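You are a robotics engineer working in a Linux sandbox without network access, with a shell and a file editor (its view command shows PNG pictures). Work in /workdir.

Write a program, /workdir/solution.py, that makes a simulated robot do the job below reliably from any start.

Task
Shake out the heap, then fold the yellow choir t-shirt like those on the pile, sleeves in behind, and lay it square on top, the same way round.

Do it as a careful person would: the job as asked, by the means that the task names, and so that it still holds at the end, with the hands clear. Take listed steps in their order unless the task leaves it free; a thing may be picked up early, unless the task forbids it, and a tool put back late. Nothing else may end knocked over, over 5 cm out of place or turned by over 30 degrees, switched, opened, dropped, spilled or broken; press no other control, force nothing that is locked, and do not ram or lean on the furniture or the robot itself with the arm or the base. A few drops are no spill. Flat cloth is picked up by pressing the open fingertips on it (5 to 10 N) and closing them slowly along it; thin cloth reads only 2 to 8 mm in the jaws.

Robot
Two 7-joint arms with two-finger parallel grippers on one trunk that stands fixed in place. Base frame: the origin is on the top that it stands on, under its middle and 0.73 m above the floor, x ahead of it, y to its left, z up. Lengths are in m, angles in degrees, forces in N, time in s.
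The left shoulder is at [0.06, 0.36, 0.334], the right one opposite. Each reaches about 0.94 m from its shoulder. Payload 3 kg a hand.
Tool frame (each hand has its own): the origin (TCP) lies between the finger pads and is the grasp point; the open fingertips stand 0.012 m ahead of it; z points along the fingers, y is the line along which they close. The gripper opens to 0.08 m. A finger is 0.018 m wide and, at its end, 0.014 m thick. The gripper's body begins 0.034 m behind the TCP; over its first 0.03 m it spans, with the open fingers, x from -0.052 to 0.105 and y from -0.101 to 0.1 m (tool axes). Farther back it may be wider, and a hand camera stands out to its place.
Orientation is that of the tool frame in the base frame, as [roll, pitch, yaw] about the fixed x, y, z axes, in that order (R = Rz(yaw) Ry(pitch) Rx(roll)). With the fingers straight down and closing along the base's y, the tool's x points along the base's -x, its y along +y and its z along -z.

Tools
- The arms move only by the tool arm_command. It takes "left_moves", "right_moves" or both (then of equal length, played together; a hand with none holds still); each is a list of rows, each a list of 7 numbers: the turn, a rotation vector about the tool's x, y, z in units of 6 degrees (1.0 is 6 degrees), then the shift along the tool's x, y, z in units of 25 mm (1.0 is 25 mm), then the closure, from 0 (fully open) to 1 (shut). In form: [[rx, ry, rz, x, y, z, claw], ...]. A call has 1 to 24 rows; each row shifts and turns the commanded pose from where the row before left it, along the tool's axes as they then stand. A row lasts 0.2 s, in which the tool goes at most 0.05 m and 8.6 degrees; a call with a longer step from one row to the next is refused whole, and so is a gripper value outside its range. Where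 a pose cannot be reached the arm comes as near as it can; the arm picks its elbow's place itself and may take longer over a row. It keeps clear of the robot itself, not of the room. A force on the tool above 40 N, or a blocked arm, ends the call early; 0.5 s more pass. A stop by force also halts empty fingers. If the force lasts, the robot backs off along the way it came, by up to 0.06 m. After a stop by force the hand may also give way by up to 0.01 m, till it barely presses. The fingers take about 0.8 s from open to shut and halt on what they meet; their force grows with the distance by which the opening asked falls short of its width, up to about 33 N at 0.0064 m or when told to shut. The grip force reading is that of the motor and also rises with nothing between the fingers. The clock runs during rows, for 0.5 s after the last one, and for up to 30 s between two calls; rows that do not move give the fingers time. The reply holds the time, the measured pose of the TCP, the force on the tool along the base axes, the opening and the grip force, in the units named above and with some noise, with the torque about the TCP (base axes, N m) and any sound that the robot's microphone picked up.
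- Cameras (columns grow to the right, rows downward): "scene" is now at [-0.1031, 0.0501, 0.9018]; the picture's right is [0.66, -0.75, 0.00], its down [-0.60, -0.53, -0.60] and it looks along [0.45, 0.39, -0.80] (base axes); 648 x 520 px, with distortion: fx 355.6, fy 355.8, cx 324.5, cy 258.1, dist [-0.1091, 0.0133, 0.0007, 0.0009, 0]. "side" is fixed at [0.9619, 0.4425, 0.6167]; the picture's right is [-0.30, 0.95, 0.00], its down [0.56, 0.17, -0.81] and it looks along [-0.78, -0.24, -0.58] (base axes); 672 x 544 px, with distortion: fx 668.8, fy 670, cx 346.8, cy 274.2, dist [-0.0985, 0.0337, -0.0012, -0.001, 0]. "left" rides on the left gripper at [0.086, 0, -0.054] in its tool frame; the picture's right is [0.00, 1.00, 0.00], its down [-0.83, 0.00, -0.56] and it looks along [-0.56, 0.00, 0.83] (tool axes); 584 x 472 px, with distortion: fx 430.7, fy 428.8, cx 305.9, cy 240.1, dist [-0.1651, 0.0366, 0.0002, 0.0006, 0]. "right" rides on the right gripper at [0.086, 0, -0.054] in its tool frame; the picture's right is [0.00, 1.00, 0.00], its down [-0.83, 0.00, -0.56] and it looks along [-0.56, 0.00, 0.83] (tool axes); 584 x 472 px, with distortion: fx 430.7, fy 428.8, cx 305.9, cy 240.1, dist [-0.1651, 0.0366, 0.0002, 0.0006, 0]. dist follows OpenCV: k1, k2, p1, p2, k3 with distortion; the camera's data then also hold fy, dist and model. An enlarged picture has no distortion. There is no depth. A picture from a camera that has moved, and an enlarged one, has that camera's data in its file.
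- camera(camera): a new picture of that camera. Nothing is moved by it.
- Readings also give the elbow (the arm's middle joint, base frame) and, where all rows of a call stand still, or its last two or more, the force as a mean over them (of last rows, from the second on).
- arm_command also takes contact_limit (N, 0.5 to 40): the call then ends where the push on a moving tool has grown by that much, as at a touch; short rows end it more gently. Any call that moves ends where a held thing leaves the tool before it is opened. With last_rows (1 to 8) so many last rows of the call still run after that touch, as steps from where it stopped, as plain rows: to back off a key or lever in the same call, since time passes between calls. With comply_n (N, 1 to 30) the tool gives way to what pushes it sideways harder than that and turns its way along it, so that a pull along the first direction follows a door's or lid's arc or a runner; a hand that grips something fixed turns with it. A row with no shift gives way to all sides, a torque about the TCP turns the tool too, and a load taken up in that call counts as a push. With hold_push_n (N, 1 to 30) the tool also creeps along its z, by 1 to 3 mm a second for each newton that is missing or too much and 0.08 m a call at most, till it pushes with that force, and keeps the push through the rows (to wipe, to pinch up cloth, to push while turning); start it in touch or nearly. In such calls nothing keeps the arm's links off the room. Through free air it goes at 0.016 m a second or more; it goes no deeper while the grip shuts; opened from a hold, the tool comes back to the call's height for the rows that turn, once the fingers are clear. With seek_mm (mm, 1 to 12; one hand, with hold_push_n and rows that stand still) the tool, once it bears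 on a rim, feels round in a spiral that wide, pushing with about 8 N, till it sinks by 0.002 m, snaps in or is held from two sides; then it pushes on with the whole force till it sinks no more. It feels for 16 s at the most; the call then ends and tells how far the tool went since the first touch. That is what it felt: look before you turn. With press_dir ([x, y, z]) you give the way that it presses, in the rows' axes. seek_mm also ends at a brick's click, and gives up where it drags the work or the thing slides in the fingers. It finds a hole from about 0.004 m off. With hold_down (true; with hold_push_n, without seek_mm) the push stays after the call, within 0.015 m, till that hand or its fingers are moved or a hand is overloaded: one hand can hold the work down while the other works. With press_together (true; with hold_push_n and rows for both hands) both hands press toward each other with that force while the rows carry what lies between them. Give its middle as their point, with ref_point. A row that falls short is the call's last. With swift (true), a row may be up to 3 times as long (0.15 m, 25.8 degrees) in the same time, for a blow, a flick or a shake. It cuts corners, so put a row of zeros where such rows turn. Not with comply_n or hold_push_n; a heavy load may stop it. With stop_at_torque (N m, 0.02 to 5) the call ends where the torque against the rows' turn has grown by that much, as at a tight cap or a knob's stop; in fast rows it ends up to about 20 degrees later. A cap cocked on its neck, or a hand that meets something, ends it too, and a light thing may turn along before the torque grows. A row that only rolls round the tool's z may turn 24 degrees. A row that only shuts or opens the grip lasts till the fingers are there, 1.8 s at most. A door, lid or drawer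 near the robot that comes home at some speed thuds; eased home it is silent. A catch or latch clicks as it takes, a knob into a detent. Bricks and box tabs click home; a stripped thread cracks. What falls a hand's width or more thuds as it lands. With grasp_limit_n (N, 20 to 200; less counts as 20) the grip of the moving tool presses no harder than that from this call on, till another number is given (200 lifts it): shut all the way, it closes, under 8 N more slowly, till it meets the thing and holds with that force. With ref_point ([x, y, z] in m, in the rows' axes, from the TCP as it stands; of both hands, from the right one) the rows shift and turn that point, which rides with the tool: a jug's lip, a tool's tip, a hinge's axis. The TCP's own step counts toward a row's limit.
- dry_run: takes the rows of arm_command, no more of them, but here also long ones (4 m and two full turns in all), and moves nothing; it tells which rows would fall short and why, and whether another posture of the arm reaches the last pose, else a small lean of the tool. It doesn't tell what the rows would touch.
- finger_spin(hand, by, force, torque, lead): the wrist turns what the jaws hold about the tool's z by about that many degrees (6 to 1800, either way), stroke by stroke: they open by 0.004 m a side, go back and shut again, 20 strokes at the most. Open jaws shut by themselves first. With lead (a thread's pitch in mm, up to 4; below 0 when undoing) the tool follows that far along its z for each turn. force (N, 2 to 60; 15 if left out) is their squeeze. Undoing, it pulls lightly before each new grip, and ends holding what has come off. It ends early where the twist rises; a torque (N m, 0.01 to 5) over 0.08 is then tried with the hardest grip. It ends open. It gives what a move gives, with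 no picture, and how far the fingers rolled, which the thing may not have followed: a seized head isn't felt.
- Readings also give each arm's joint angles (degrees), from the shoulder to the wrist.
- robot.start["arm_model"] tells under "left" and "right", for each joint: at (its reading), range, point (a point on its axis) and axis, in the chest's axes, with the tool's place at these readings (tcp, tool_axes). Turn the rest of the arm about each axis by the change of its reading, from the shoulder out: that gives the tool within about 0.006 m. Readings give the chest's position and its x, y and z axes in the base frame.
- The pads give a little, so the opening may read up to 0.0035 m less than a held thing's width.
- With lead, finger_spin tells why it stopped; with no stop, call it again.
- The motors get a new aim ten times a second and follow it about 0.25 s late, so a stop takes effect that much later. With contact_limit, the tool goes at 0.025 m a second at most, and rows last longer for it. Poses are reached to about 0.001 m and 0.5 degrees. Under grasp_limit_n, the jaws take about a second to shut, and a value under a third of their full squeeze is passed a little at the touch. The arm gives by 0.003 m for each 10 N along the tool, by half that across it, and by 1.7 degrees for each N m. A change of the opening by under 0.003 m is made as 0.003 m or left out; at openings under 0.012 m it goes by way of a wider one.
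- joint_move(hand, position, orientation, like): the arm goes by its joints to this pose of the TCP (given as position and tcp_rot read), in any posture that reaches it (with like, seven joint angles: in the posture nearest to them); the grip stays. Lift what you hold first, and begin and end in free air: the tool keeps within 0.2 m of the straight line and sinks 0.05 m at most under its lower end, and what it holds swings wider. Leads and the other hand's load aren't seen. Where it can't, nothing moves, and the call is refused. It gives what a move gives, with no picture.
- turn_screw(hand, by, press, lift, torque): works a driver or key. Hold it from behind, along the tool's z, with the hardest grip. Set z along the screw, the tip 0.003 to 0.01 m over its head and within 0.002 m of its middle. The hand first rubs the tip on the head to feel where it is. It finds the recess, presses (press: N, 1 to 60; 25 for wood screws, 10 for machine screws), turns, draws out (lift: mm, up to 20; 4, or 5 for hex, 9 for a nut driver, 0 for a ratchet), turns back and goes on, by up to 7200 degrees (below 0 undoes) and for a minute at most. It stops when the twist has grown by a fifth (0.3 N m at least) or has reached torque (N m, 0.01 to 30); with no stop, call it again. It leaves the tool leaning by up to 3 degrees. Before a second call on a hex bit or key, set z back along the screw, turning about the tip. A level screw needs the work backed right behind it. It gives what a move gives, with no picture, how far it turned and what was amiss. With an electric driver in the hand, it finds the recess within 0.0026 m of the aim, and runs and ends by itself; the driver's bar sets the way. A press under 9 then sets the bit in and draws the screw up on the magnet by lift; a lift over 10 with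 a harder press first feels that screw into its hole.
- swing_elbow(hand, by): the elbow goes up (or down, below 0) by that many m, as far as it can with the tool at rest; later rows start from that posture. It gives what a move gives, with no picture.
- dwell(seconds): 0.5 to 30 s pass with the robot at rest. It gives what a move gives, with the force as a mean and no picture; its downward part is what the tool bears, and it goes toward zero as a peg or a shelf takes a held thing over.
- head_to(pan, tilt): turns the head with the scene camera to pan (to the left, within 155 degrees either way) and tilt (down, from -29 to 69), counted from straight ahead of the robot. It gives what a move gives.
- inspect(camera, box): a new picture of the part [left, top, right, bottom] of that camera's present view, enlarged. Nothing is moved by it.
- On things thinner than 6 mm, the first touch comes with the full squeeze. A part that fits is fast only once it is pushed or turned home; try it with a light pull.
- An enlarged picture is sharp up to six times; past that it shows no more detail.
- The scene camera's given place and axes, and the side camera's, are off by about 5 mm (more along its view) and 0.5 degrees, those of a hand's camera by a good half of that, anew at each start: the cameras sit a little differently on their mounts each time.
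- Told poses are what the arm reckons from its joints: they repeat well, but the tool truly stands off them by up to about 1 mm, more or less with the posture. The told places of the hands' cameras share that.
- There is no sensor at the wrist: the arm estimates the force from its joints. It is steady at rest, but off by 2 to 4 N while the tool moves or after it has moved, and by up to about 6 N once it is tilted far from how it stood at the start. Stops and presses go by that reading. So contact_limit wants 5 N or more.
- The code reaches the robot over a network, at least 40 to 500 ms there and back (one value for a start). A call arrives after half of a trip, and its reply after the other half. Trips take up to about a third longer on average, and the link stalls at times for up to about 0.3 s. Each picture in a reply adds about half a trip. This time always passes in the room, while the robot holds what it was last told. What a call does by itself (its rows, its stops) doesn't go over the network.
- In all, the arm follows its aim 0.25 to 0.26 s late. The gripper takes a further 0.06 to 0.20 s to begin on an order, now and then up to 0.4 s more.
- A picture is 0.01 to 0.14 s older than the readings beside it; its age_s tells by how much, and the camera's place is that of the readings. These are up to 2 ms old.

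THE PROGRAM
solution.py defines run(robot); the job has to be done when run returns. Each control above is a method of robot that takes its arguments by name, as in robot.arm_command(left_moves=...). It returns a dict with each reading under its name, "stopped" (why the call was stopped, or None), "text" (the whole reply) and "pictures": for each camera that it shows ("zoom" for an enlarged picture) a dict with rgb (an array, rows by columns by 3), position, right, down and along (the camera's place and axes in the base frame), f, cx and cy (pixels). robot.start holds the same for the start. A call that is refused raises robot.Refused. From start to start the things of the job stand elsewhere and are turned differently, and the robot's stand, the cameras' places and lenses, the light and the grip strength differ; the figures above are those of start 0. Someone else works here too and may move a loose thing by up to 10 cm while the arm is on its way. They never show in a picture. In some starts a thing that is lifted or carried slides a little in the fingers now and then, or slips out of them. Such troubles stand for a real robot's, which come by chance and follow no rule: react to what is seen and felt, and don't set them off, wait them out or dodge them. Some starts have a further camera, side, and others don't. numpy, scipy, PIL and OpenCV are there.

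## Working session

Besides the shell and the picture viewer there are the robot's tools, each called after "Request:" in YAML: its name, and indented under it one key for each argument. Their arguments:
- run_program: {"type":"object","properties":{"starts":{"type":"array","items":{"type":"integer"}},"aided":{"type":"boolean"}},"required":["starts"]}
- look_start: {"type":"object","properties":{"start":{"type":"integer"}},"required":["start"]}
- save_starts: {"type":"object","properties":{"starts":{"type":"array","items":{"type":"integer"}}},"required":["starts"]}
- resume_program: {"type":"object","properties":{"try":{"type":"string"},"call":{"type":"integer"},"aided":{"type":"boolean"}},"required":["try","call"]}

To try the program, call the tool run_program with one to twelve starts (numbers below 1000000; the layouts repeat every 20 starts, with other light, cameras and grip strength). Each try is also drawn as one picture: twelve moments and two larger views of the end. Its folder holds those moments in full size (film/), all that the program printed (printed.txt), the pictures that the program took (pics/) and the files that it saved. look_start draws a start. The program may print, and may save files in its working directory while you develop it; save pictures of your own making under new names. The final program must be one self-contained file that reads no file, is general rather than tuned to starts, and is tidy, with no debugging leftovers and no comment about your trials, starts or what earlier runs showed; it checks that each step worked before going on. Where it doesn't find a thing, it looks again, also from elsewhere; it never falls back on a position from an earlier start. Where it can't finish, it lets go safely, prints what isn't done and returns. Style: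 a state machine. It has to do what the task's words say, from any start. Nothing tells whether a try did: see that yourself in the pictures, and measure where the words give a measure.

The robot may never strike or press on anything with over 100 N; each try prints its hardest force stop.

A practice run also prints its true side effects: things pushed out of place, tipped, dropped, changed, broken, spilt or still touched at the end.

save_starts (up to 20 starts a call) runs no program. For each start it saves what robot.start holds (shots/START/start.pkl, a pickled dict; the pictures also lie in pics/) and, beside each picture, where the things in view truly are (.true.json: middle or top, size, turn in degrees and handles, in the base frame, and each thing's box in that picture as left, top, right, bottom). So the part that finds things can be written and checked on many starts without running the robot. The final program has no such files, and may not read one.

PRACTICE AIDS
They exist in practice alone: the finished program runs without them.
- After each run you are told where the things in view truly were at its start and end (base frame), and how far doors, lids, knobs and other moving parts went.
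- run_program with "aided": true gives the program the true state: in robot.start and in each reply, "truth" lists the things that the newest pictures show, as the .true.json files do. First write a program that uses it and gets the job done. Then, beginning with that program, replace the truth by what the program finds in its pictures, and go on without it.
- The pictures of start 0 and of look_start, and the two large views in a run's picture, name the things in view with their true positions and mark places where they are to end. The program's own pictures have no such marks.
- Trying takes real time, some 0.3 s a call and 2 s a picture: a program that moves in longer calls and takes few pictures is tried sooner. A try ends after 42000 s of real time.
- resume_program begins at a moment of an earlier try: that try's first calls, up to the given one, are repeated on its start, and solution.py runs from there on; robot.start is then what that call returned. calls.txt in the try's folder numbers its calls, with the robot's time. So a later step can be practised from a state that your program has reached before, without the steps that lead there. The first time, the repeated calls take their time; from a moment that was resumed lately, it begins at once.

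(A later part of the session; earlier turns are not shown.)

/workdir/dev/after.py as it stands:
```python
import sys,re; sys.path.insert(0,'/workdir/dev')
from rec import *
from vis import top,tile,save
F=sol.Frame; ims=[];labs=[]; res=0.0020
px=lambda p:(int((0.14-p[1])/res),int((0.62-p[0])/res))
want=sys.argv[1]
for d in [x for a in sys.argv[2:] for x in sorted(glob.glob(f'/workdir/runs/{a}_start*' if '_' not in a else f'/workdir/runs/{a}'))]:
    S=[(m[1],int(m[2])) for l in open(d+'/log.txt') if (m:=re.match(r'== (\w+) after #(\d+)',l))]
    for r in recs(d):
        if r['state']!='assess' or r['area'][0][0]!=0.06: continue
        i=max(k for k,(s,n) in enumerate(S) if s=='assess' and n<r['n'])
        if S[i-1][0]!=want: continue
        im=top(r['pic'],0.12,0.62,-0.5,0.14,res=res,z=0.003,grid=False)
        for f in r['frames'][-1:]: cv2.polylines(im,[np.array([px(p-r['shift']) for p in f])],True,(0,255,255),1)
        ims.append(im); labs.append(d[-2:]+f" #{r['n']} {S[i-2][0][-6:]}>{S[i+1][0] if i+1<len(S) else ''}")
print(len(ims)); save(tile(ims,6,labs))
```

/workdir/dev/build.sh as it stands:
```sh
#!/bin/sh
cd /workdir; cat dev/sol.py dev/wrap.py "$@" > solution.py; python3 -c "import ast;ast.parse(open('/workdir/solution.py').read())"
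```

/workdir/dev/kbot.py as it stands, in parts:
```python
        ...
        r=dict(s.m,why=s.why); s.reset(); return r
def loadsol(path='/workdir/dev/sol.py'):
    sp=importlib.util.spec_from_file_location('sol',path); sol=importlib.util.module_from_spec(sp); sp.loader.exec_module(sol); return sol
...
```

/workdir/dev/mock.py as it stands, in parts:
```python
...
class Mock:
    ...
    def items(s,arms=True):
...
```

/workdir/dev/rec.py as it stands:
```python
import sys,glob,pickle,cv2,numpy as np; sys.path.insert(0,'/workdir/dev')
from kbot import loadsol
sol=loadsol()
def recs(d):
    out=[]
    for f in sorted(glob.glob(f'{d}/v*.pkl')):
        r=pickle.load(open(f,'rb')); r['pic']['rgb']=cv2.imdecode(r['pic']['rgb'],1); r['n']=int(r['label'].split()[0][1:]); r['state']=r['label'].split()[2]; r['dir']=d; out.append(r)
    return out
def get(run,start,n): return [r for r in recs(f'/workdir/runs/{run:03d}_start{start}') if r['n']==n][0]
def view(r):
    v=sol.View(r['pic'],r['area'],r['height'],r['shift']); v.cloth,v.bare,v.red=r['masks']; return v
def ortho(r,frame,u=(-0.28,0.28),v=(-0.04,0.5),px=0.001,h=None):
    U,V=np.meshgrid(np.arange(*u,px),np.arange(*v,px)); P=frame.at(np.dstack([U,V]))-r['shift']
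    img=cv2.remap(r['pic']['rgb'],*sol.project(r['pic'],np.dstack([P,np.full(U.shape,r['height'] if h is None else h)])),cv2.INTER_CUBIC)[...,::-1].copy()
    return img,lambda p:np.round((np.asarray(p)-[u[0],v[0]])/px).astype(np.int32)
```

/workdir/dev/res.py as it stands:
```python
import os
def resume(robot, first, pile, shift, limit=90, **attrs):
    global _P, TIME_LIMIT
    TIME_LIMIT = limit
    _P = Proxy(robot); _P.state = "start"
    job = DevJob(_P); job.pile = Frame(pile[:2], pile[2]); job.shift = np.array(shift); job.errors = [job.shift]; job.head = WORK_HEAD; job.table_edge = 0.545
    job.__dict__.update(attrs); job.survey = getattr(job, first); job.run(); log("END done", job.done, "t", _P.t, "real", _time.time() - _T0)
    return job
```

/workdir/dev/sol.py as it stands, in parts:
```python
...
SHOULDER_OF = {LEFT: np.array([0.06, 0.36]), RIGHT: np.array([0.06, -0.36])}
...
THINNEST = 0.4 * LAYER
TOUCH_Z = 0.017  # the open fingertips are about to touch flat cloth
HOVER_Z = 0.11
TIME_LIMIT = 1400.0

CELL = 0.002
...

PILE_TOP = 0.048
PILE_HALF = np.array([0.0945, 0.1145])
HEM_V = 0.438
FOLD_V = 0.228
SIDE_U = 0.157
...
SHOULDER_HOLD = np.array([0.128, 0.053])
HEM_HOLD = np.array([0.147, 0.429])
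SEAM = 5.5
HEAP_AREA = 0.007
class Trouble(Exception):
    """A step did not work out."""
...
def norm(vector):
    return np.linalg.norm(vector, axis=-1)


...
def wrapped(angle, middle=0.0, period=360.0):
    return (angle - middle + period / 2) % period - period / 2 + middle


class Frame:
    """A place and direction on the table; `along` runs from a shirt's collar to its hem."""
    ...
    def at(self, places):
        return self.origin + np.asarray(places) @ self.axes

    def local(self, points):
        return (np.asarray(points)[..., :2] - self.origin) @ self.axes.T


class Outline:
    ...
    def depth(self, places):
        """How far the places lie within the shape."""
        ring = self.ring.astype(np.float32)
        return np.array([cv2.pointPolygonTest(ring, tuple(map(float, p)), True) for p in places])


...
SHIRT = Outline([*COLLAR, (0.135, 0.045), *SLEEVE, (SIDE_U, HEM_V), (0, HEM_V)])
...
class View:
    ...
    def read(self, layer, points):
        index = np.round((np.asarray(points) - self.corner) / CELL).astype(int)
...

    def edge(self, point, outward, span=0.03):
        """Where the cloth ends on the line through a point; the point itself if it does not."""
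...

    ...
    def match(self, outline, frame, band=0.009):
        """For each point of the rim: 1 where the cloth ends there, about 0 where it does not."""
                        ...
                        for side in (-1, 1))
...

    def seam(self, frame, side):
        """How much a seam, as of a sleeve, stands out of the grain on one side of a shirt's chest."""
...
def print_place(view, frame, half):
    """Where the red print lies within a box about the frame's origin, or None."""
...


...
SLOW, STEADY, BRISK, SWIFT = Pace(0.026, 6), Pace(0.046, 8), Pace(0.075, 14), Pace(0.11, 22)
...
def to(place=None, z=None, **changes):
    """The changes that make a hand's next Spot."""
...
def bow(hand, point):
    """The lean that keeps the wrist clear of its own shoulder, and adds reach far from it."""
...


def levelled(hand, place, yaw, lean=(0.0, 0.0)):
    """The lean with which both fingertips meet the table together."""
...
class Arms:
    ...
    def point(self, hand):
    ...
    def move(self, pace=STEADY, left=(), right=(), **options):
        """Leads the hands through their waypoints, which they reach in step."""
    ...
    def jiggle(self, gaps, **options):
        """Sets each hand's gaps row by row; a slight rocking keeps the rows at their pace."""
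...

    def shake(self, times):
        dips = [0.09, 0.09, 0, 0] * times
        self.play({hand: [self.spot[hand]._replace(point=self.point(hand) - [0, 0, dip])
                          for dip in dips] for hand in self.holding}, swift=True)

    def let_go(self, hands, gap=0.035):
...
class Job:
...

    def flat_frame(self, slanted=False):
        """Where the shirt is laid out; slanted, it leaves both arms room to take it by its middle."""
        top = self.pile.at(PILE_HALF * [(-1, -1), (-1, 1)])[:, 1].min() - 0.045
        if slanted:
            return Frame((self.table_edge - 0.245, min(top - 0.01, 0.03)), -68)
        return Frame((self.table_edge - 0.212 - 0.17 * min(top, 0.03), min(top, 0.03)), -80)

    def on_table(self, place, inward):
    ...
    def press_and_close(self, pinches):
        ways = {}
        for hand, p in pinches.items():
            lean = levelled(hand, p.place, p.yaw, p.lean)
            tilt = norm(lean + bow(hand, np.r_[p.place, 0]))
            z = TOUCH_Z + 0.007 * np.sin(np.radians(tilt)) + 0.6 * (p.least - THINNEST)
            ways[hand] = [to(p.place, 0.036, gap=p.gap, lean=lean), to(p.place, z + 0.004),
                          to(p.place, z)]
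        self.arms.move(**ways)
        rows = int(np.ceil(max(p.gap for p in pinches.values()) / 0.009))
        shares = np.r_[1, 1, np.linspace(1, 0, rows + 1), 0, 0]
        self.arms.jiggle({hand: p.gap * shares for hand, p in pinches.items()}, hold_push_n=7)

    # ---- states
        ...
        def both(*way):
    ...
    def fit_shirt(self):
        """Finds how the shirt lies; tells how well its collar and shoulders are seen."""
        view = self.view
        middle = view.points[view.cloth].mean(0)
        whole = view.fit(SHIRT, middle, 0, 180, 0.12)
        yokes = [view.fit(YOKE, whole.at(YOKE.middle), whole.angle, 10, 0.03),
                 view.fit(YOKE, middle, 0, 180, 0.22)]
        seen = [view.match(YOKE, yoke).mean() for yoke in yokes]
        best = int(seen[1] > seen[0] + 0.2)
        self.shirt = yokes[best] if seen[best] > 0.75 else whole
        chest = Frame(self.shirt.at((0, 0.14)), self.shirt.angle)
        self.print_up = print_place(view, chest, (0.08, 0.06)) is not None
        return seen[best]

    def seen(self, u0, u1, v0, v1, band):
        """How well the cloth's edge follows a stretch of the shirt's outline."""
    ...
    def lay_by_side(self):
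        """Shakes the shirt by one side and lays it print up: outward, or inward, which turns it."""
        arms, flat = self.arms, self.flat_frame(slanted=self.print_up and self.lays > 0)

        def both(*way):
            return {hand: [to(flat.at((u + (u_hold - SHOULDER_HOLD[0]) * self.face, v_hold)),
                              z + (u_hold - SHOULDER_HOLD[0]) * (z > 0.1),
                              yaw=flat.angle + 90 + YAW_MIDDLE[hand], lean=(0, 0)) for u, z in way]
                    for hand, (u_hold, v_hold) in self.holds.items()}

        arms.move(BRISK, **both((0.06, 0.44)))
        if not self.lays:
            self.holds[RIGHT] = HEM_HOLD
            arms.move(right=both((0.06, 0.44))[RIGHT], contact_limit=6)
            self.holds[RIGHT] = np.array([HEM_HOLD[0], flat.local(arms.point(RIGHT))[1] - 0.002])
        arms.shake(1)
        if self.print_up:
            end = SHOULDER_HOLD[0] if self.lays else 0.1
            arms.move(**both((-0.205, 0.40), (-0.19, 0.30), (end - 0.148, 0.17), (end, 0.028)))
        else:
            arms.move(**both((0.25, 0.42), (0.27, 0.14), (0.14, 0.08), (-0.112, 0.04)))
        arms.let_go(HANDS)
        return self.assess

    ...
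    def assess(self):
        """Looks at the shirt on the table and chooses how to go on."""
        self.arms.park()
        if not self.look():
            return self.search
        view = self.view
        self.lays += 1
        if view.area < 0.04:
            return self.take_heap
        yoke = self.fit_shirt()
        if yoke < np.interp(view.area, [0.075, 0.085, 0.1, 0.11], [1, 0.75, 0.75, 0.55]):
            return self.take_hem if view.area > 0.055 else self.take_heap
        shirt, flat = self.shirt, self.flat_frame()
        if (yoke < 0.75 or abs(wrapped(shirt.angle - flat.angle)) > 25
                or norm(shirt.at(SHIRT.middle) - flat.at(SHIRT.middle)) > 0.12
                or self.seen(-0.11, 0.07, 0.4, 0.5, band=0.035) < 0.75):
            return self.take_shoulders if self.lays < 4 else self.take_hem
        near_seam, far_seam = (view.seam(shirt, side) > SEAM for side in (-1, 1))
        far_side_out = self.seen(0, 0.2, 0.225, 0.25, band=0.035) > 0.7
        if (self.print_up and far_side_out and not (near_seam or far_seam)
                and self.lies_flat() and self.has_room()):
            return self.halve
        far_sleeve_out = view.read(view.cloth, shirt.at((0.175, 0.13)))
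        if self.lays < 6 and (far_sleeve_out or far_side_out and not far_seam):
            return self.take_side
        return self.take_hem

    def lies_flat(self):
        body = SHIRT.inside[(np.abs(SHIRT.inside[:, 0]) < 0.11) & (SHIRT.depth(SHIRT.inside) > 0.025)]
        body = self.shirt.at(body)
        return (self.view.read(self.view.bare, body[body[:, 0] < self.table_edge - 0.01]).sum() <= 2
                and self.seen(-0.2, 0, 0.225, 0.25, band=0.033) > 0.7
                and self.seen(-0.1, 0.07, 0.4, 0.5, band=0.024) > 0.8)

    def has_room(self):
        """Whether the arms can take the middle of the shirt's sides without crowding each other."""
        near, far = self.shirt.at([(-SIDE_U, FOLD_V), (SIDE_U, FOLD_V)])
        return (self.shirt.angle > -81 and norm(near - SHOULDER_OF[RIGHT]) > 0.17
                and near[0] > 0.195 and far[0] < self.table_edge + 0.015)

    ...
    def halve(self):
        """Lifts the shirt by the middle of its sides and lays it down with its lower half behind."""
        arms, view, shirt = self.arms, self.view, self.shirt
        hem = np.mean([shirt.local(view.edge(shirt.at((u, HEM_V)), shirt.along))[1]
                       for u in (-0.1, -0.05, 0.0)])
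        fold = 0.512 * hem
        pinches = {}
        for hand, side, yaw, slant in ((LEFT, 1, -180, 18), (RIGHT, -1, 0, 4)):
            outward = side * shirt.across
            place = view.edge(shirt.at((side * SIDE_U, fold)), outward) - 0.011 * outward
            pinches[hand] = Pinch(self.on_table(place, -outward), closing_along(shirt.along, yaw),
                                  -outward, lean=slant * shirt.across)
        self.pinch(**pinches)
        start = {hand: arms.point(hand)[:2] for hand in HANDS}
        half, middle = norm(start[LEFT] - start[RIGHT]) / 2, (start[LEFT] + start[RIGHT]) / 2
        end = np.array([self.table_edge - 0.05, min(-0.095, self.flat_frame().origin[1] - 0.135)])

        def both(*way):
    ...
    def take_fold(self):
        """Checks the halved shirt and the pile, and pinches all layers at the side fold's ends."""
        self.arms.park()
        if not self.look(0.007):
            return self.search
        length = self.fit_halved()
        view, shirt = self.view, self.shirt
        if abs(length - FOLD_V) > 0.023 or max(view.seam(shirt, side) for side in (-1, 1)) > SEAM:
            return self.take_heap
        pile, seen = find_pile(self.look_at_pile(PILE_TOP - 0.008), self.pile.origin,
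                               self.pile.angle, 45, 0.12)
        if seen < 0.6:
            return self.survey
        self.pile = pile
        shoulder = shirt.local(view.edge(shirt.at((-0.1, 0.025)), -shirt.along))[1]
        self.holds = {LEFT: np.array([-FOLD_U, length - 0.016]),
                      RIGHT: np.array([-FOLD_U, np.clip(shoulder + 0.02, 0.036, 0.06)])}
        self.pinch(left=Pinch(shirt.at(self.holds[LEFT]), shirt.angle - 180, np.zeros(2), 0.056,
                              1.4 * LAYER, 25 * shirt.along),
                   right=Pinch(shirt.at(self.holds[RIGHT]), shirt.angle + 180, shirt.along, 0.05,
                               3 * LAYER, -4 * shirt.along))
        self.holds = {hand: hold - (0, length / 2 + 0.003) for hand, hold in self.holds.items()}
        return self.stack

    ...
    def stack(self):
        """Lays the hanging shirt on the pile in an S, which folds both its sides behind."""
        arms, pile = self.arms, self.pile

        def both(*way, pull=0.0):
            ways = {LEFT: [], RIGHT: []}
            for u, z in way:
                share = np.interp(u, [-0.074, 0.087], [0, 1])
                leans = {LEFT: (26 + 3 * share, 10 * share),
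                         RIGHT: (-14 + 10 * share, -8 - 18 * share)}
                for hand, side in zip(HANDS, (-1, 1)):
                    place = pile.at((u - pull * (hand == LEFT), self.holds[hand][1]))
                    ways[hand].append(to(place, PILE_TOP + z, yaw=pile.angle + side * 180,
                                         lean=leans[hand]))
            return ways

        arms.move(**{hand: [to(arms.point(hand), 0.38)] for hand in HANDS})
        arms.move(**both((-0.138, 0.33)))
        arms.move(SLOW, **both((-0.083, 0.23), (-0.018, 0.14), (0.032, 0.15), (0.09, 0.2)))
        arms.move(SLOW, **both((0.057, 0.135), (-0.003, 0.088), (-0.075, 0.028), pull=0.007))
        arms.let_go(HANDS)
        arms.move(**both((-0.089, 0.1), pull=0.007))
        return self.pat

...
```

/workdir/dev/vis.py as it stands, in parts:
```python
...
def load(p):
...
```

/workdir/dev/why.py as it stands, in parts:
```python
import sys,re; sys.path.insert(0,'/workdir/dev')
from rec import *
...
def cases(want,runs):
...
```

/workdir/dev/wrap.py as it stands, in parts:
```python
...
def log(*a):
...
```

```bash
cd /workdir; python - <<'E'
s=open('dev/sol.py').read()
def rep(a,b,n=1):
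    global s
    assert s.count(a)==n,(a,s.count(a)); s=s.replace(a,b)
rep('''HOVER_Z = 0.11
''','''HOVER_Z = 0.11
STIFF_WITHIN = 0.46  # this near its shoulder, an arm is too stiff to hold a push on thin cloth
''')
rep('''HEM_V = 0.438
''','''NOTES_V = 0.149
HEM_V = 0.438
''')
rep('SEAM = 5.5','SEAM = 4.8')
rep('''    def shake(self, times):
''','''    def feel_down(self, sent_to):
        """Sinks the hands in small steps from the heights they were sent to, until each lags."""
        step = np.array([0, 0, 0.0013])
        aims = {hand: self.point(hand) for hand, z in sent_to.items()
                if self.point(hand)[2] < z + 0.0015}
        for _ in range(3):
            if aims:
                self.move(**{hand: [{"point": self.point(hand) - step}] for hand in aims})
            aims = {hand: aim - step for hand, aim in aims.items()
                    if self.point(hand)[2] < (aim - step)[2] + 0.0009}

    def shake(self, times):
''')
rep('''        ways = {}
        for hand, p in pinches.items():
            lean = levelled(hand, p.place, p.yaw, p.lean)
            tilt = norm(lean + bow(hand, np.r_[p.place, 0]))
            z = TOUCH_Z + 0.007 * np.sin(np.radians(tilt)) + 0.6 * (p.least - THINNEST)
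            ways[hand] = [to(p.place, 0.036, gap=p.gap, lean=lean), to(p.place, z + 0.004),
                          to(p.place, z)]
        self.arms.move(**ways)
        rows = int(np.ceil(max(p.gap for p in pinches.values()) / 0.009))
        shares = np.r_[1, 1, np.linspace(1, 0, rows + 1), 0, 0]
        self.arms.jiggle({hand: p.gap * shares for hand, p in pinches.items()}, hold_push_n=7)
''','''        arms, ways, heights = self.arms, {}, {}
        for hand, p in pinches.items():
            lean = levelled(hand, p.place, p.yaw, p.lean)
            tilt = norm(lean + bow(hand, np.r_[p.place, 0]))
            heights[hand] = TOUCH_Z + 0.006 * np.sin(np.radians(tilt)) + 0.6 * (p.least - THINNEST)
            ways[hand] = [to(p.place, 0.036, gap=p.gap, lean=lean),
                          to(p.place, heights[hand] + 0.004), to(p.place, heights[hand])]
        arms.move(**ways)
        rows = int(np.ceil(max(p.gap for p in pinches.values()) / 0.009))
        shares = np.r_[np.linspace(1, 0, rows + 1), 0, 0]
        if any(norm(p.place - SHOULDER_OF[hand]) < STIFF_WITHIN and p.least <= THINNEST
               for hand, p in pinches.items()):
            arms.feel_down(heights)
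            arms.jiggle({hand: p.gap * shares for hand, p in pinches.items()})
        else:
            arms.jiggle({hand: p.gap * np.r_[1, 1, shares] for hand, p in pinches.items()},
                        hold_push_n=7)
''')
rep('''    def flat_frame(self, slanted=False):
        """Where the shirt is laid out; slanted, it leaves both arms room to take it by its middle."""
        top = self.pile.at(PILE_HALF * [(-1, -1), (-1, 1)])[:, 1].min() - 0.045
        if slanted:
            return Frame((self.table_edge - 0.245, min(top - 0.01, 0.03)), -68)
        return Frame((self.table_edge - 0.212 - 0.17 * min(top, 0.03), min(top, 0.03)), -80)
''','''    def flat_frame(self, slant=0.0):
        """Where the shirt is laid out; a slant of up to 1 leaves more room to take it by its middle."""
        top = self.pile.at(PILE_HALF * [(-1, -1), (-1, 1)])[:, 1].min()
        top = min(top - 0.045 - 0.01 * slant, 0.03)
        inside = np.interp(slant, [0, 1], [0.212 + 0.17 * top, 0.245])
        return Frame((self.table_edge - inside, top), -80 + 12 * slant)
''')
rep('''        arms, flat = self.arms, self.flat_frame(slanted=self.print_up and self.lays > 0)
''','''        slant = self.print_up * (1.0 if self.lays else 0.45)
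        arms, flat = self.arms, self.flat_frame(slant)
''')
rep('''            end = SHOULDER_HOLD[0] if self.lays else 0.1
''','''            end = 0.1 + 0.028 * slant
''')
rep('''        if (yoke < 0.75 or abs(wrapped(shirt.angle - flat.angle)) > 25
                or norm(shirt.at(SHIRT.middle) - flat.at(SHIRT.middle)) > 0.12
                or self.seen(-0.11, 0.07, 0.4, 0.5, band=0.035) < 0.75):
            return self.take_shoulders if self.lays < 4 else self.take_hem
        near_seam, far_seam = (view.seam(shirt, side) > SEAM for side in (-1, 1))
        far_side_out = self.seen(0, 0.2, 0.225, 0.25, band=0.035) > 0.7
        if (self.print_up and far_side_out and not (near_seam or far_seam)
                and self.lies_flat() and self.has_room()):
            return self.halve
        far_sleeve_out = view.read(view.cloth, shirt.at((0.175, 0.13)))
        if self.lays < 6 and (far_sleeve_out or far_side_out and not far_seam):
            return self.take_side
        return self.take_hem

    def lies_flat(self):
        body = SHIRT.inside[(np.abs(SHIRT.inside[:, 0]) < 0.11) & (SHIRT.depth(SHIRT.inside) > 0.025)]
        body = self.shirt.at(body)
        return (self.view.read(self.view.bare, body[body[:, 0] < self.table_edge - 0.01]).sum() <= 2
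                and self.seen(-0.2, 0, 0.225, 0.25, band=0.033) > 0.7
                and self.seen(-0.1, 0.07, 0.4, 0.5, band=0.024) > 0.8)
''','''        if (yoke < 0.75 and not self.print_up or abs(wrapped(shirt.angle - flat.angle)) > 25
                or norm(shirt.at(SHIRT.middle) - flat.at(SHIRT.middle)) > 0.12
                or self.seen(-0.11, 0.07, 0.4, 0.5, band=0.035) < 0.75):
            return self.take_shoulders if self.lays < 4 else self.take_hem
        if self.print_up:
            chest, _ = self.square_to_edge(HEM_V)
            self.shirt = Frame(chest.at((0, -NOTES_V)), chest.angle)
        near_seam, far_seam = (view.seam(self.shirt, side) > SEAM for side in (-1, 1))
        far_sleeve_out, far_side_out = self.covers((0.175, 0.13), (0.116, FOLD_V))
        if (self.print_up and far_side_out and not (near_seam or far_seam)
                and self.lies_flat() and self.has_room()):
            return self.halve
        if self.lays < 6 and (far_sleeve_out or far_side_out and not far_seam):
            return self.take_side
        return self.take_hem

    def covers(self, *places):
        return self.view.read(self.view.cloth, self.shirt.at(places))

    def square_to_edge(self, v):
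        """The frame at the print that is square to the cloth's edge near v, and how far that is."""
        view = self.view
        chest, across = Frame(self.shirt.at((0, NOTES_V)), self.shirt.angle), np.linspace(-0.1, 0.06, 9)
        notes = print_place(view, chest, (0.2, 0.2))
        if notes is None:
            raise Trouble("the print does not show")
        chest = Frame(chest.at(notes), chest.angle)
        rim = [view.edge(chest.at((u, v - NOTES_V)), chest.along, 0.045) for u in across]
        slope, distance = np.polyfit(across, chest.local(rim)[:, 1], 1)
        return Frame(chest.origin, chest.angle - np.degrees(np.arctan(slope))), distance

    def lies_flat(self):
        body = SHIRT.inside[(np.abs(SHIRT.inside[:, 0]) < 0.11) & (SHIRT.depth(SHIRT.inside) > 0.025)]
        body = self.shirt.at(body)
        near_side_out, sleeve_in_way = self.covers((-0.135, FOLD_V), (-0.195, FOLD_V))
        return (self.view.read(self.view.bare, body[body[:, 0] < self.table_edge - 0.01]).sum() <= 2
                and near_side_out and not sleeve_in_way
                and self.seen(-0.1, 0.07, 0.4, 0.5, band=0.024) > 0.8)
''')
rep('''view.edge(shirt.at((side * SIDE_U, fold)), outward) - 0.011''','''view.edge(shirt.at((side * SIDE_U, fold)), outward, 0.05) - 0.011''')
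rep('''        if abs(length - FOLD_V) > 0.023 or max(view.seam(shirt, side) for side in (-1, 1)) > SEAM:
''','''        seam = max(view.seam(shirt, side) for side in (-1, 1))
        if abs(length - FOLD_V) > 0.023 or seam > 1.45 * SEAM:
''')
rep('''        view = self.view
        notes = print_place(view, self.shirt, (0.2, 0.35))
        if notes is None:
            raise Trouble("the print does not show")
        chest, across = Frame(self.shirt.at(notes), 0), np.linspace(-0.1, 0.06, 9)
        rim = [chest.local(view.edge(chest.at((u, 0.08)), chest.along, 0.04))[1] for u in across]
        slope, fold = np.polyfit(across, rim, 1)
        chest = Frame(chest.origin, -np.degrees(np.arctan(slope)))
        cloth = chest.local(view.points[view.cloth])
''','''        chest, fold = self.square_to_edge(FOLD_V)
        cloth = chest.local(self.view.points[self.view.cloth])
''')
rep('np.interp(u, [-0.074, 0.087], [0, 1])','np.interp(u, [-0.078, 0.083], [0, 1])')
rep('''        arms.move(**both((-0.138, 0.33)))
        arms.move(SLOW, **both((-0.083, 0.23), (-0.018, 0.14), (0.032, 0.15), (0.09, 0.2)))
        arms.move(SLOW, **both((0.057, 0.135), (-0.003, 0.088), (-0.075, 0.028), pull=0.007))
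        arms.let_go(HANDS)
        arms.move(**both((-0.089, 0.1), pull=0.007))
''','''        arms.move(**both((-0.142, 0.33)))
        arms.move(SLOW, **both((-0.087, 0.23), (-0.022, 0.14), (0.028, 0.15), (0.086, 0.2)))
        arms.move(SLOW, **both((0.053, 0.135), (-0.007, 0.088), (-0.079, 0.028), pull=0.007))
        arms.let_go(HANDS)
        arms.move(**both((-0.093, 0.1), pull=0.007))
''')
open('dev/sol.py','w').write(s)
E
cat > dev/why4.py <<'E'
import sys; sys.path.insert(0,'/workdir/dev')
from why import *
o=[]
for d,r,job,was in cases('lay_by_shoulders,lay_by_side,recover',sys.argv[1:]):
    nxt=job.assess().__name__
    if nxt!=was: o.append('%s%s#%d %s>%s a%.0f'%(d[-10:-8],d[-2:],r['n'],was.replace('take_',''),nxt.replace('take_',''),job.shirt.angle if job.shirt else 0))
print(' | '.join(o))
E
python dev/why4.py 019 020 022; python dev/chk_half.py 022; cd dev; python keval.py "range(20)" S,F,Hsl 2>&1 | cut -c1-170
```

```text
1922#184 search>heap a0 | 1925#93 hem>side a-42 | 1925#205 halve>side a-83 | 1927#51 hem>side a-82 | 1927#141 shoulders>hem a-2 | 1933#133 halve>side a-82 | 1933#145 halve>side a-82 | 1939#157 halve>side a-83 | 2024#185 hem>side a-71 | 2036#184 side>halve a-80 | 2036#198 side>hem a-66 | 2036#212 side>hem a-68 | 2036#214 side>hem a-68 | 2036#216 side>hem a-67 | 2036#218 side>hem a-68 | 2036#338 >side a-69 | 2223#103 side>hem a-70 | 2223#175 side>halve a-65 | 2223#189 hem>halve a-63 | 2223#320 side>halve a-77 | 2223#384 side>halve a-79 | 2223#398 shoulders>halve a-74 | 2226#76 side>halve a-78 | 2228#77 hem>side a-74 | 2228#255 halve>side a-75 | 2228#267 halve>side a-76 | 2231#60 side>halve a-73 | 2231#74 shoulders>hem a-86 | 2235#189 halve>side a-81 | 2235#260 shoulders>halve a-79 | 2237#232 halve>hem a-67 | 2237#244 hem>halve a-70 | 2237#278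 side>hem a-73 | 2237#357 hem>side a-82 | 2237#493 side>halve a-76 | 2247#191 side>halve a-78 | 2256#76 side>halve a-79 | 2256#90 side>halve a-68 | 2256#283 hem>shoulders a-86 | 2256#469 hem>shoulders a-74
022_start21 73 len 232 ang 2.2 sh 25 seams 5.4 2.2 sides -171.0 172.0
022_start23 262 len 243 ang -3.1 sh 29 seams 6.2 2.1 sides -164.0 157.0
022_start23 434 len 247 ang 0.1 sh 25 seams 3.2 2.3 sides -172.0 124.0
022_start26 102 len 233 ang 0.0 sh 27 seams 2.5 2.4 sides -157.0 147.0
022_start28 280 len 227 ang 4.2 sh 17 seams 18.8 3.5 sides -167.0 157.0
022_start28 484 len 239 ang 0.9 sh 27 seams 2.3 3.3 sides -162.0 152.0
022_start31 294 len 230 ang 1.2 sh 25 seams 3.0 2.9 sides -167.0 138.0
022_start34 102 len 226 ang 1.9 sh 30 seams 2.4 2.2 sides -158.0 153.0
022_start35 202 len 211 ang -2.4 sh 20 seams 24.1 2.1 sides -141.0 178.0
022_start35 291 len 226 ang -0.2 sh 22 seams 2.3 2.3 sides -169.0 151.0
022_start45 150 len 233 ang 1.9 sh 17 seams 2.4 2.6 sides -171.0 149.0
022_start47 357 len 242 ang 0.4 sh 35 seams 2.5 2.3 sides -165.0 155.0
022_start50 126 len 235 ang 2.7 sh 29 seams 3.5 2.3 sides -163.0 154.0
022_start56 180 len 224 ang 1.1 sh 16 seams 5.8 2.5 sides -166.0 160.0
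20 Sinward   meet  149@5 (6,1) own   88@1  wall   81@6  shelf  207@5  err    0@16 rate   12@5  l3   11@5  r3  -19@5  q4  169@0  jm 0
20 Spark1    meet  127@5 (8,1) own   88@0  wall  112@0  shelf  209@12 err    0@5  rate   18@5  l3   11@5  r3  -16@5  q4  171@0  jm 40
20 Sfirst    meet   49@5 (8,1) own   87@12 wall   18@5  shelf  194@7  err    0@16 rate   14@15 l3   30@18 r3  -22@5  q4  165@0  jm 0
20 Spark1b   meet  156@5 (6,5) own  193@0  wall  133@18 shelf  209@12 err    0@5  rate   11@0  l3   19@18 r3  -20@5  q4  138@0  jm 40
20 Ssideb    meet  159@5 (6,5) own  193@0  wall  148@0  shelf  209@12 err    0@11 rate   14@16 l3    6@5  r3    0@18 q4  150@7  jm 20
20 Soutb     meet    7@5 (8,1) own  118@1  wall   30@1  shelf  216@14 err    0@16 rate   13@15 l3   26@1  r3  -13@5  q4  163@0  jm 0
20 Spark1c   meet  152@5 (6,5) own  193@0  wall  133@18 shelf  209@12 err    0@11 rate   11@11 l3   12@1  r3   -3@5  q4  136@0  jm 40
20 Sside     meet  173@5 (6,5) own  193@0  wall  148@0  shelf  209@12 err    0@9  rate   15@7  l3   -7@5  r3    0@18 q4  147@5  jm 20
20 Soutward  meet    8@5 (8,1) own   86@14 wall   25@1  shelf  212@14 err    0@5  rate   15@0  l3   23@8  r3  -20@5  q4  168@5  jm 0
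20 Spark2    meet  159@5 (6,5) own  193@0  wall  133@18 shelf  209@12 err    0@5  rate   11@5  l3    8@1  r3   -9@5  q4  140@5  jm 40
20 Sside2    meet  166@5 (6,5) own  193@0  wall  148@0  shelf  209@12 err    0@9  rate   17@5  l3    6@5  r3    0@4  q4  150@11 jm 20
20 Sout2     meet    8@5 (8,1) own   73@14 wall   22@1  shelf  205@14 err    0@13 rate   15@0  l3   27@1  r3  -25@5  q4  169@0  jm 0
20 Spark3    meet  162@5 (6,5) own  193@0  wall  133@18 shelf  209@12 err    0@16 rate   12@9  l3   13@1  r3  -14@5  q4  144@9  jm 40
20 Hsl       meet   14@5 (5,6) own   79@5  wall   75@5  shelf  123@6  err    0@18 rate   27@10 l3  -11@11 r3  -34@6  q4  168@5  jm 20
 3 HslinX    meet   11@13(5,6) own   60@5  wall   73@5  shelf  126@13 err    0@13 rate   35@13 l3   24@13 r3  -46@13 q4  169@5  jm 3
17 Hslin     meet    8@19(5,6) own   67@16 wall   87@16 shelf  116@6  err    0@16 rate   38@8  l3   26@4  r3  -52@6  q4  169@16 jm 30
20 Hsllow    meet   17@5 (5,6) own   80@5  wall   69@5  shelf  138@6  err    0@7  rate   46@6  l3   39@4  r3  -60@6  q4  168@5  jm 40
 1 HsltX     meet    1@5 (5,6) own   47@5  wall   97@5  shelf   64@5  err    0@5  rate   52@5  l3   24@5  r3 -146@5  q4  169@5  jm 1
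19 Hslt      meet    2@13(5,6) own   62@7  wall   91@7  shelf  102@6  err    0@16 rate   35@8  l3   27@1  r3  -47@6  q4  169@12 jm 38
20 Hslt2     meet   32@5 (5,6) own   59@5  wall   72@5  shelf  140@6  err    0@6  rate   52@6  l3   27@1  r3 -143@5  q4  168@5  jm 40
20 Fhalve    meet   16@5 (5,6) own   79@5  wall   75@5  shelf  123@6  err    0@16 rate   36@8  l3   30@11 r3  -38@6  q4  168@5  jm 40
20 Ffold     meet    9@5 (5,6) own  102@5  wall   95@0  shelf  186@5  err    0@16 rate   28@5  l3   25@6  r3  -40@6  q4  172@5  jm 66
20 Fstack    meet   15@5 (5,6) own  102@5  wall   52@5  shelf  127@5  err    0@16 rate   26@18 l3   27@5  r3   61@13 q4  173@5  jm 0
20 Fpat      meet   39@13(8,9) own  117@10 wall  133@18 shelf  209@12 err    0@11 rate   15@10 l3  -21@6  r3    0@0  q4  168@10 jm 40
20 Fpark3    meet  302@5 (5,1) own  117@10 wall  133@18 shelf  929@3  err    0@0  rate    0@0  l3    0@0  r3    0@0  q4    0@0  jm 40
```

```bash
cd /workdir; python - <<'E'
s=open('dev/sol.py').read()
def rep(a,b,n=1):
    global s
    assert s.count(a)==n,(a,s.count(a)); s=s.replace(a,b)
rep('''            chest, _ = self.square_to_edge(HEM_V)
            self.shirt = Frame(chest.at((0, -NOTES_V)), chest.angle)
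''','''            chest, _ = self.square_to_edge(HEM_V)
            angle = np.clip(FLAT_ANGLE, chest.angle, chest.angle + 3)
            self.shirt = Frame(Frame(chest.origin, angle).at((0, -NOTES_V)), angle)
''')
rep('''top), -80 + 12 * slant)''','''top), FLAT_ANGLE + 12 * slant)''')
rep('''self.shirt.angle > -81 and''','''self.shirt.angle > FLAT_ANGLE - 1 and''')
rep('''PILE_TOP = 0.048
''','''FLAT_ANGLE = -80.0
PILE_TOP = 0.048
''')
open('dev/sol.py','w').write(s)
E
python dev/why4.py 019 020 022
sh dev/build.sh; timeout 500 python dev/mrun.py "[(0,0),(13,0)]" "dict(limit=200)" 2>&1 | cut -c1-600 | tail -20
cat > dev/extra.py <<'E'
def run(robot):
    resume(robot, "assess", (0.331, 0.225, 9.5), (-0.004, -0.002), limit=135)
E
sh dev/build.sh dev/res.py dev/extra.py
```

```text
1922#184 search>heap a0 | 1925#93 hem>side a-42 | 1927#51 hem>side a-80 | 1927#141 shoulders>hem a-2 | 1933#145 halve>side a-80 | 2024#185 hem>side a-71 | 2036#184 side>halve a-80 | 2036#198 side>hem a-66 | 2036#212 side>hem a-68 | 2036#214 side>hem a-68 | 2036#216 side>hem a-67 | 2036#218 side>hem a-68 | 2036#338 >side a-69 | 2223#103 side>hem a-70 | 2223#175 side>halve a-65 | 2223#189 hem>halve a-63 | 2223#320 side>halve a-77 | 2223#384 side>halve a-79 | 2223#398 shoulders>halve a-74 | 2226#76 side>halve a-78 | 2228#77 hem>side a-74 | 2228#255 halve>side a-75 | 2228#267 halve>side a-76 | 2231#60 side>halve a-73 | 2231#74 shoulders>hem a-83 | 2235#189 halve>side a-80 | 2235#260 shoulders>halve a-79 | 2237#232 halve>hem a-67 | 2237#244 hem>halve a-70 | 2237#278 side>hem a-73 | 2237#357 hem>halve a-80 | 2237#493 side>halve a-76 | 2247#191 side>halve a-78 | 2256#76 side>halve a-79 | 2256#90 side>halve a-68 | 2256#283 hem>shoulders a-86 | 2256#469 hem>shoulders a-74
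--- 0,0 t=220 real=96 L210 W258 e51,-395,32,-326 c-396 h17
survey take_heap hang hang take_second_corner spread choose_holds assess take_shoulders lay_by_shoulders assess take_side lay_by_side assess halve take_fold recover assess take_hem hang take_second_corner spread
take_fold: the fingers found no hold
Not done: the shirt does not lie folded on the pile.

--- 13,0 t=215 real=96 L229 W210 e214,-320,213,-299 c-316 h13
survey take_heap hang hang take_second_corner spread choose_holds assess take_hem hang hang take_second_corner spread choose_holds assess take_hem hang take_second_corner spread choose_holds lay_by_side assess take_shoulders
   !! t=180.0 room/own right  [0.017 0.151 0.15 ] [ 0.29 -0.46  0.42] [  12.  -49.  -25.  141.  -11.  105. -108.]
Not done: the shirt does not lie folded on the pile.
```

```bash
cd /workdir/dev; grep -n "def loadsol" -A4 kbot.py; cp sol.py sol_new.py; cp sol_022.py sol.py; python keval.py "range(20)" S 2>&1 | cut -c1-170 | grep "Sfirst\|Soutb"; cp sol_new.py sol.py; rm sol_new.py; grep -c feel_down sol.py ../solution.py
```

```text
38:def loadsol(path='/workdir/dev/sol.py'):
39-    sp=importlib.util.spec_from_file_location('sol',path); sol=importlib.util.module_from_spec(sp); sp.loader.exec_module(sol); return sol
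40-def pile_of(n):
41-    p=[t for t in json.load(open(f'/workdir/shots/{n}/pics/000_scene.true.json'))['things'] if t['name'].startswith('folded')][0]; return p['centre'][:2],p['yaw']-90
42-def table(R):
20 Sfirst    meet   76@5 (8,1) own   68@12 wall   16@5  shelf  196@5  err    0@13 rate   14@5  l3   28@18 r3  -22@5  q4  167@0  jm 0
20 Soutb     meet    7@5 (8,1) own  118@1  wall   30@1  shelf  216@14 err    0@16 rate   13@15 l3   26@1  r3  -13@5  q4  163@0  jm 0
sol.py:2
../solution.py:2
```

Request:
resume_program:
  try: "022_start28"
  call: 41

```text
start 28: the program ran to its end; ended at 225 s after 86 calls; force stops 0; side effects: none; picture: runs/024_start28/film.png
truly, at the start (base frame, m): yellow choir t-shirt middle [0.42, 0.464, 0.033], its own corners (two of the hem, then the upper outer ends) [[0.485, 0.467, 0.002], [0.429, 0.469, 0.001], [0.392, 0.562, 0.001], [0.477, 0.387, 0.006]], the middle of its top edge [0.338, 0.47, 0.002], 20% lying open; folded choir t-shirt middle [0.335, 0.221, 0.037], turned 98.0 degrees; folded choir t-shirt middle [0.332, 0.214, 0.016], turned 97.0 degrees; shirt board middle [0.336, 0.22, 0.003], turned 98.0 degrees
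truly, at the end (base frame, m): yellow choir t-shirt middle [0.371, -0.161, 0.006], its own corners (two of the hem, then the upper outer ends) [[0.276, -0.415, 0.013], [0.534, -0.315, 0.002], [0.541, -0.046, 0.007], [0.194, -0.133, 0.007]], the middle of its top edge [0.324, 0.034, 0.013], 86% lying open; folded choir t-shirt middle [0.335, 0.221, 0.037], turned 98.0 degrees; folded choir t-shirt middle [0.332, 0.214, 0.016], turned 97.0 degrees; shirt board middle [0.336, 0.22, 0.003], turned 98.0 degrees
Not done: the shirt does not lie folded on the pile.
```

```bash
cd /workdir; cat > dev/feel.py <<'E'
import pickle,re,sys,glob,numpy as np
for d in [x for a in sys.argv[1:] for x in sorted(glob.glob(f'/workdir/runs/{a}_start*'))]:
    C=pickle.load(open(d+'/calls.pkl','rb'))
    S=[(m[1],int(m[2])) for l in open(d+'/log.txt') if (m:=re.match(r'== (\w+) after #(\d+)',l))]
    st=lambda n:[s for s,k in S if k<n][-1]
    def small(c):
        M=[v for k,v in c[2].items() if k.endswith('_moves')]
        return c[1]=='arm_command' and all(len(m)==1 and abs(np.linalg.norm(m[0][3:6])*25-1.3)<0.02 for m in M)
    i=0
    while i<len(C):
        if small(C[i]):
            j=i
            while j<len(C)-1 and small(C[j]): j+=1
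            hs=[h for h in('left','right') if h+'_moves' in C[j][2]]
            for h in hs:
                print(d[-2:],C[i][0],st(C[i][0])[:9].ljust(9),h[0],' '.join('%.1f/%.1f'%(C[k][3][h+'_position'][2]*1e3,C[k][3][h+'_contact_force'][2]) for k in range(i-1,j) if h+'_moves' in C[k][2]),'| %.1f/%.1f g%.1f'%(C[j][3][h+'_position'][2]*1e3,C[j][3][h+'_contact_force'][2],C[j][3][h+'_finger_gap']*1e3),(C[j][3]['stopped'] or '')[:80])
            i=j
        i+=1
E
python dev/feel.py 024; python dev/st.py 024; python dev/chk_assess.py assess 024
```

```text
28 7 take_shou l 17.4/1.8 16.3/1.5 15.4/2.2 15.0/4.6 | 14.9/6.3 g2.6 
28 7 take_shou r 16.3/-0.8 15.8/-0.8 14.9/0.7 | 14.5/1.7 g2.6 
28 41 take_hem  r 18.5/-1.2 16.8/-0.8 16.3/-0.1 15.5/3.8 | 15.8/1.6 g2.2 
28 71 take_shou l 18.1/0.6 16.8/0.7 16.2/2.2 15.8/5.7 | 15.9/5.1 g3.3 
28 71 take_shou r 17.6/-1.6 16.8/-0.1 16.0/0.4 | 16.1/0.1 g2.2 
--- 024_start28
assess#0 shoulders#1 lay_by_shoulders#10(l2.6 r2.6) assess#18 side#22 lay_by_side#28(l2.2 r3.7) assess#32 shoulders#36 hem#36 hang#44 choose_holds#59 assess#61 shoulders#64 lay_by_shoulders#74(l3.3 r2.2) END done False t 225.3 real 2215.738Traceback (most recent call last):
  File "/workdir/dev/chk_assess.py", line 17, in <module>
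    rd=[c for c in C if c[0]<=r['n'] and 'right_position' in c[3]][-1][3]
       ~~~~~~~~~~~~~~~~~~~~~~~~~~~~~~~~~~~~~~~~~~~~~~~~~~~~~~~~~~~^^^^
IndexError: list index out of range
```

View /workdir/dev/v.png

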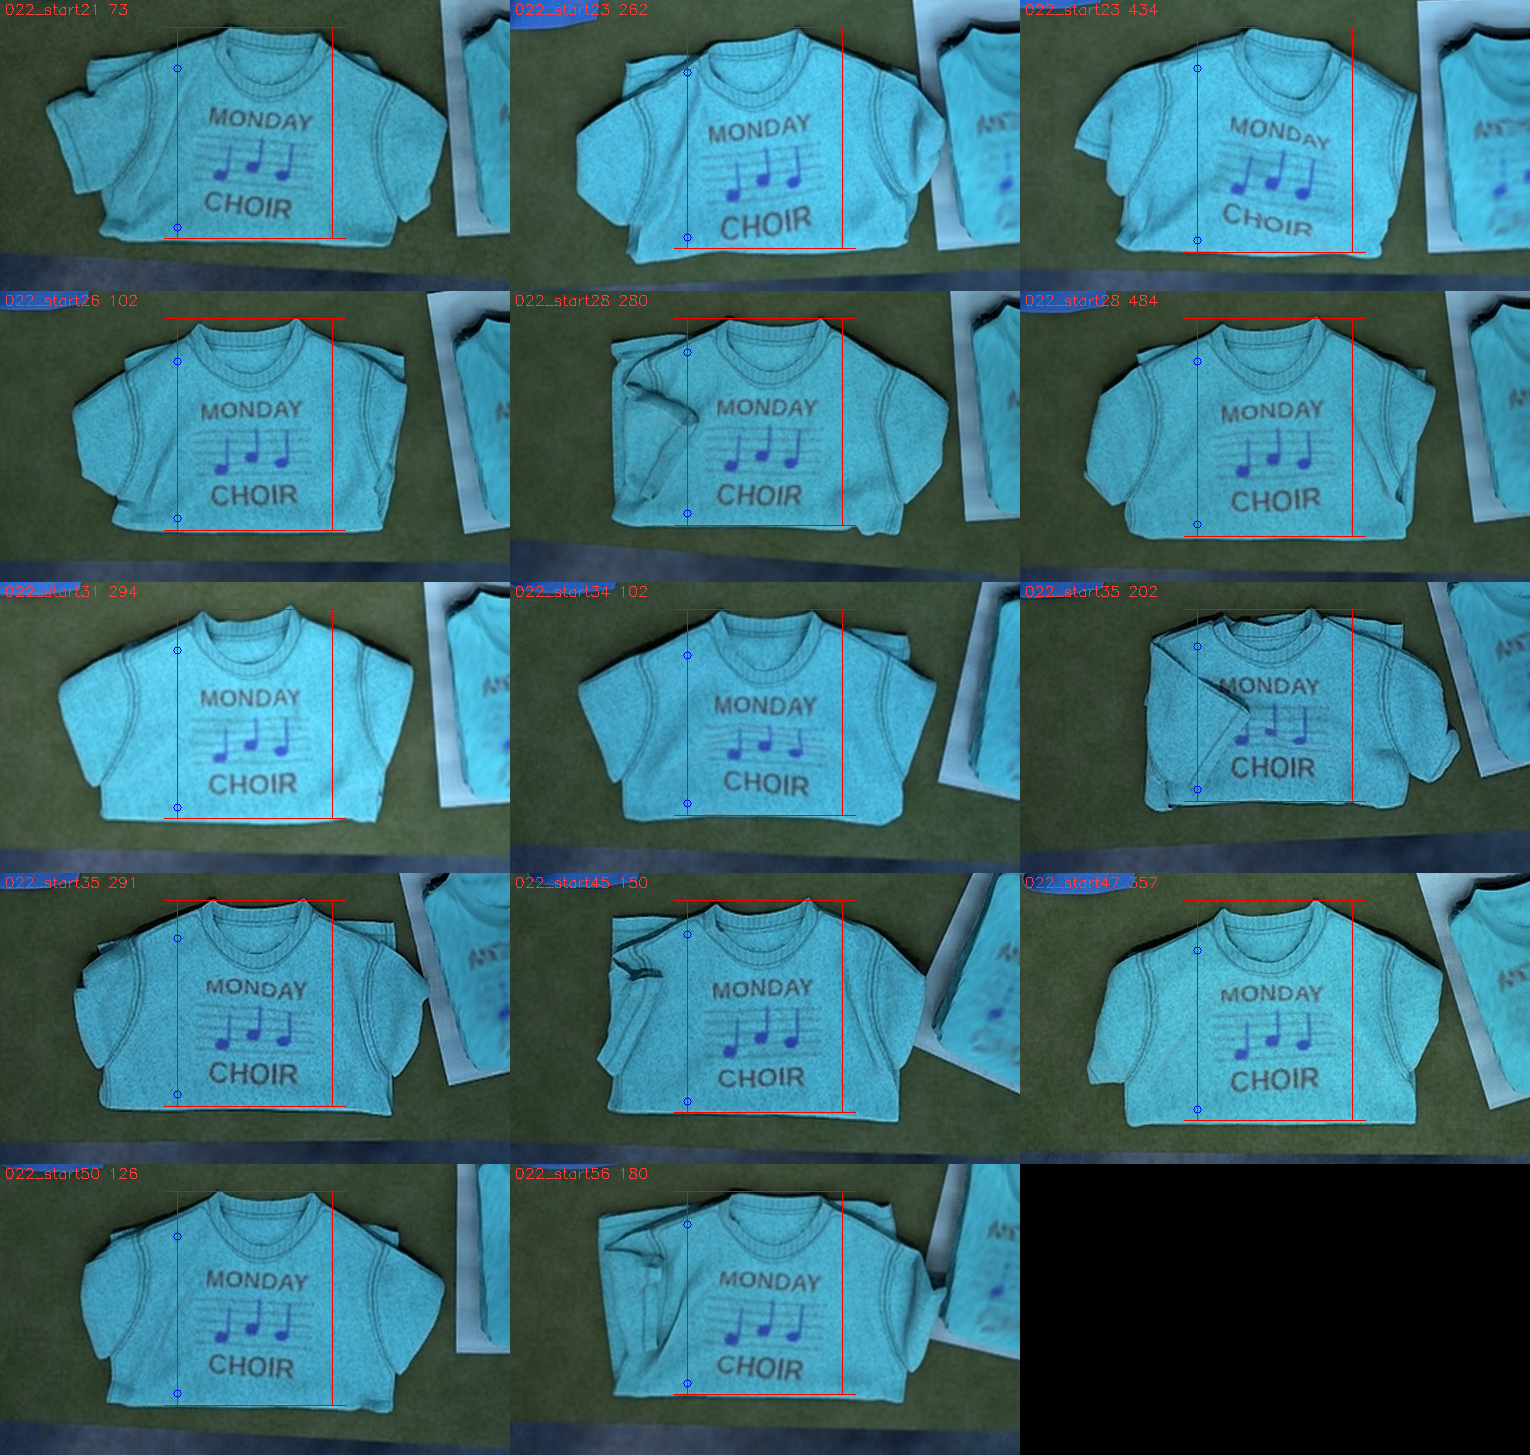

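```bash
cd /workdir; sed -i 's/if S\[i-1\]\[0\]!=want: continue/if want!="*" and S[i-1][0] not in want.split(","): continue/' dev/after.py; python dev/after.py '*' 024; grep -n "yoke\|pinch\|seen" runs/024_start28/log.txt | cut -c1-170
```

```text
4
3:    yoke 0.967 [0.52, -0.296] 158.5 print_up False red 0 seams 8.678 6.131 right at [0.273, -0.001]
6:    pinch left [0.517, -0.161] yaw -111.5
7:    pinch right [0.427, -0.392] yaw 68.5
29:    yoke 0.9 [0.275, 0.021] -65.5 print_up True red 221 seams 6.049 8.975 right at [-0.105, 0.58]
30:    seen (-0.11, 0.07, 0.4, 0.5) 1.0
33:    pinch left [0.474, 0.017] yaw -77.634
34:    pinch right [0.522, -0.338] yaw 102.366
50:    yoke 0.817 [0.229, 0.003] -54.0 print_up True red 231 seams 5.72 8.11 right at [-0.171, 0.559]
54:    pinch right [0.35, -0.417] yaw -13.134
69:    pinch left [0.437, -0.117] yaw -19.09
83:    yoke 1.0 [0.435, -0.042] -123.0 print_up False red 0 seams 8.19 5.097 right at [0.144, 0.398]
89:    yoke 1.0 [0.437, -0.043] -123.0 print_up False red 0 seams 8.208 5.368 right at [0.262, 0.435]
92:    pinch left [0.306, -0.017] yaw -33.0
93:    pinch right [0.514, -0.151] yaw 147.0
```

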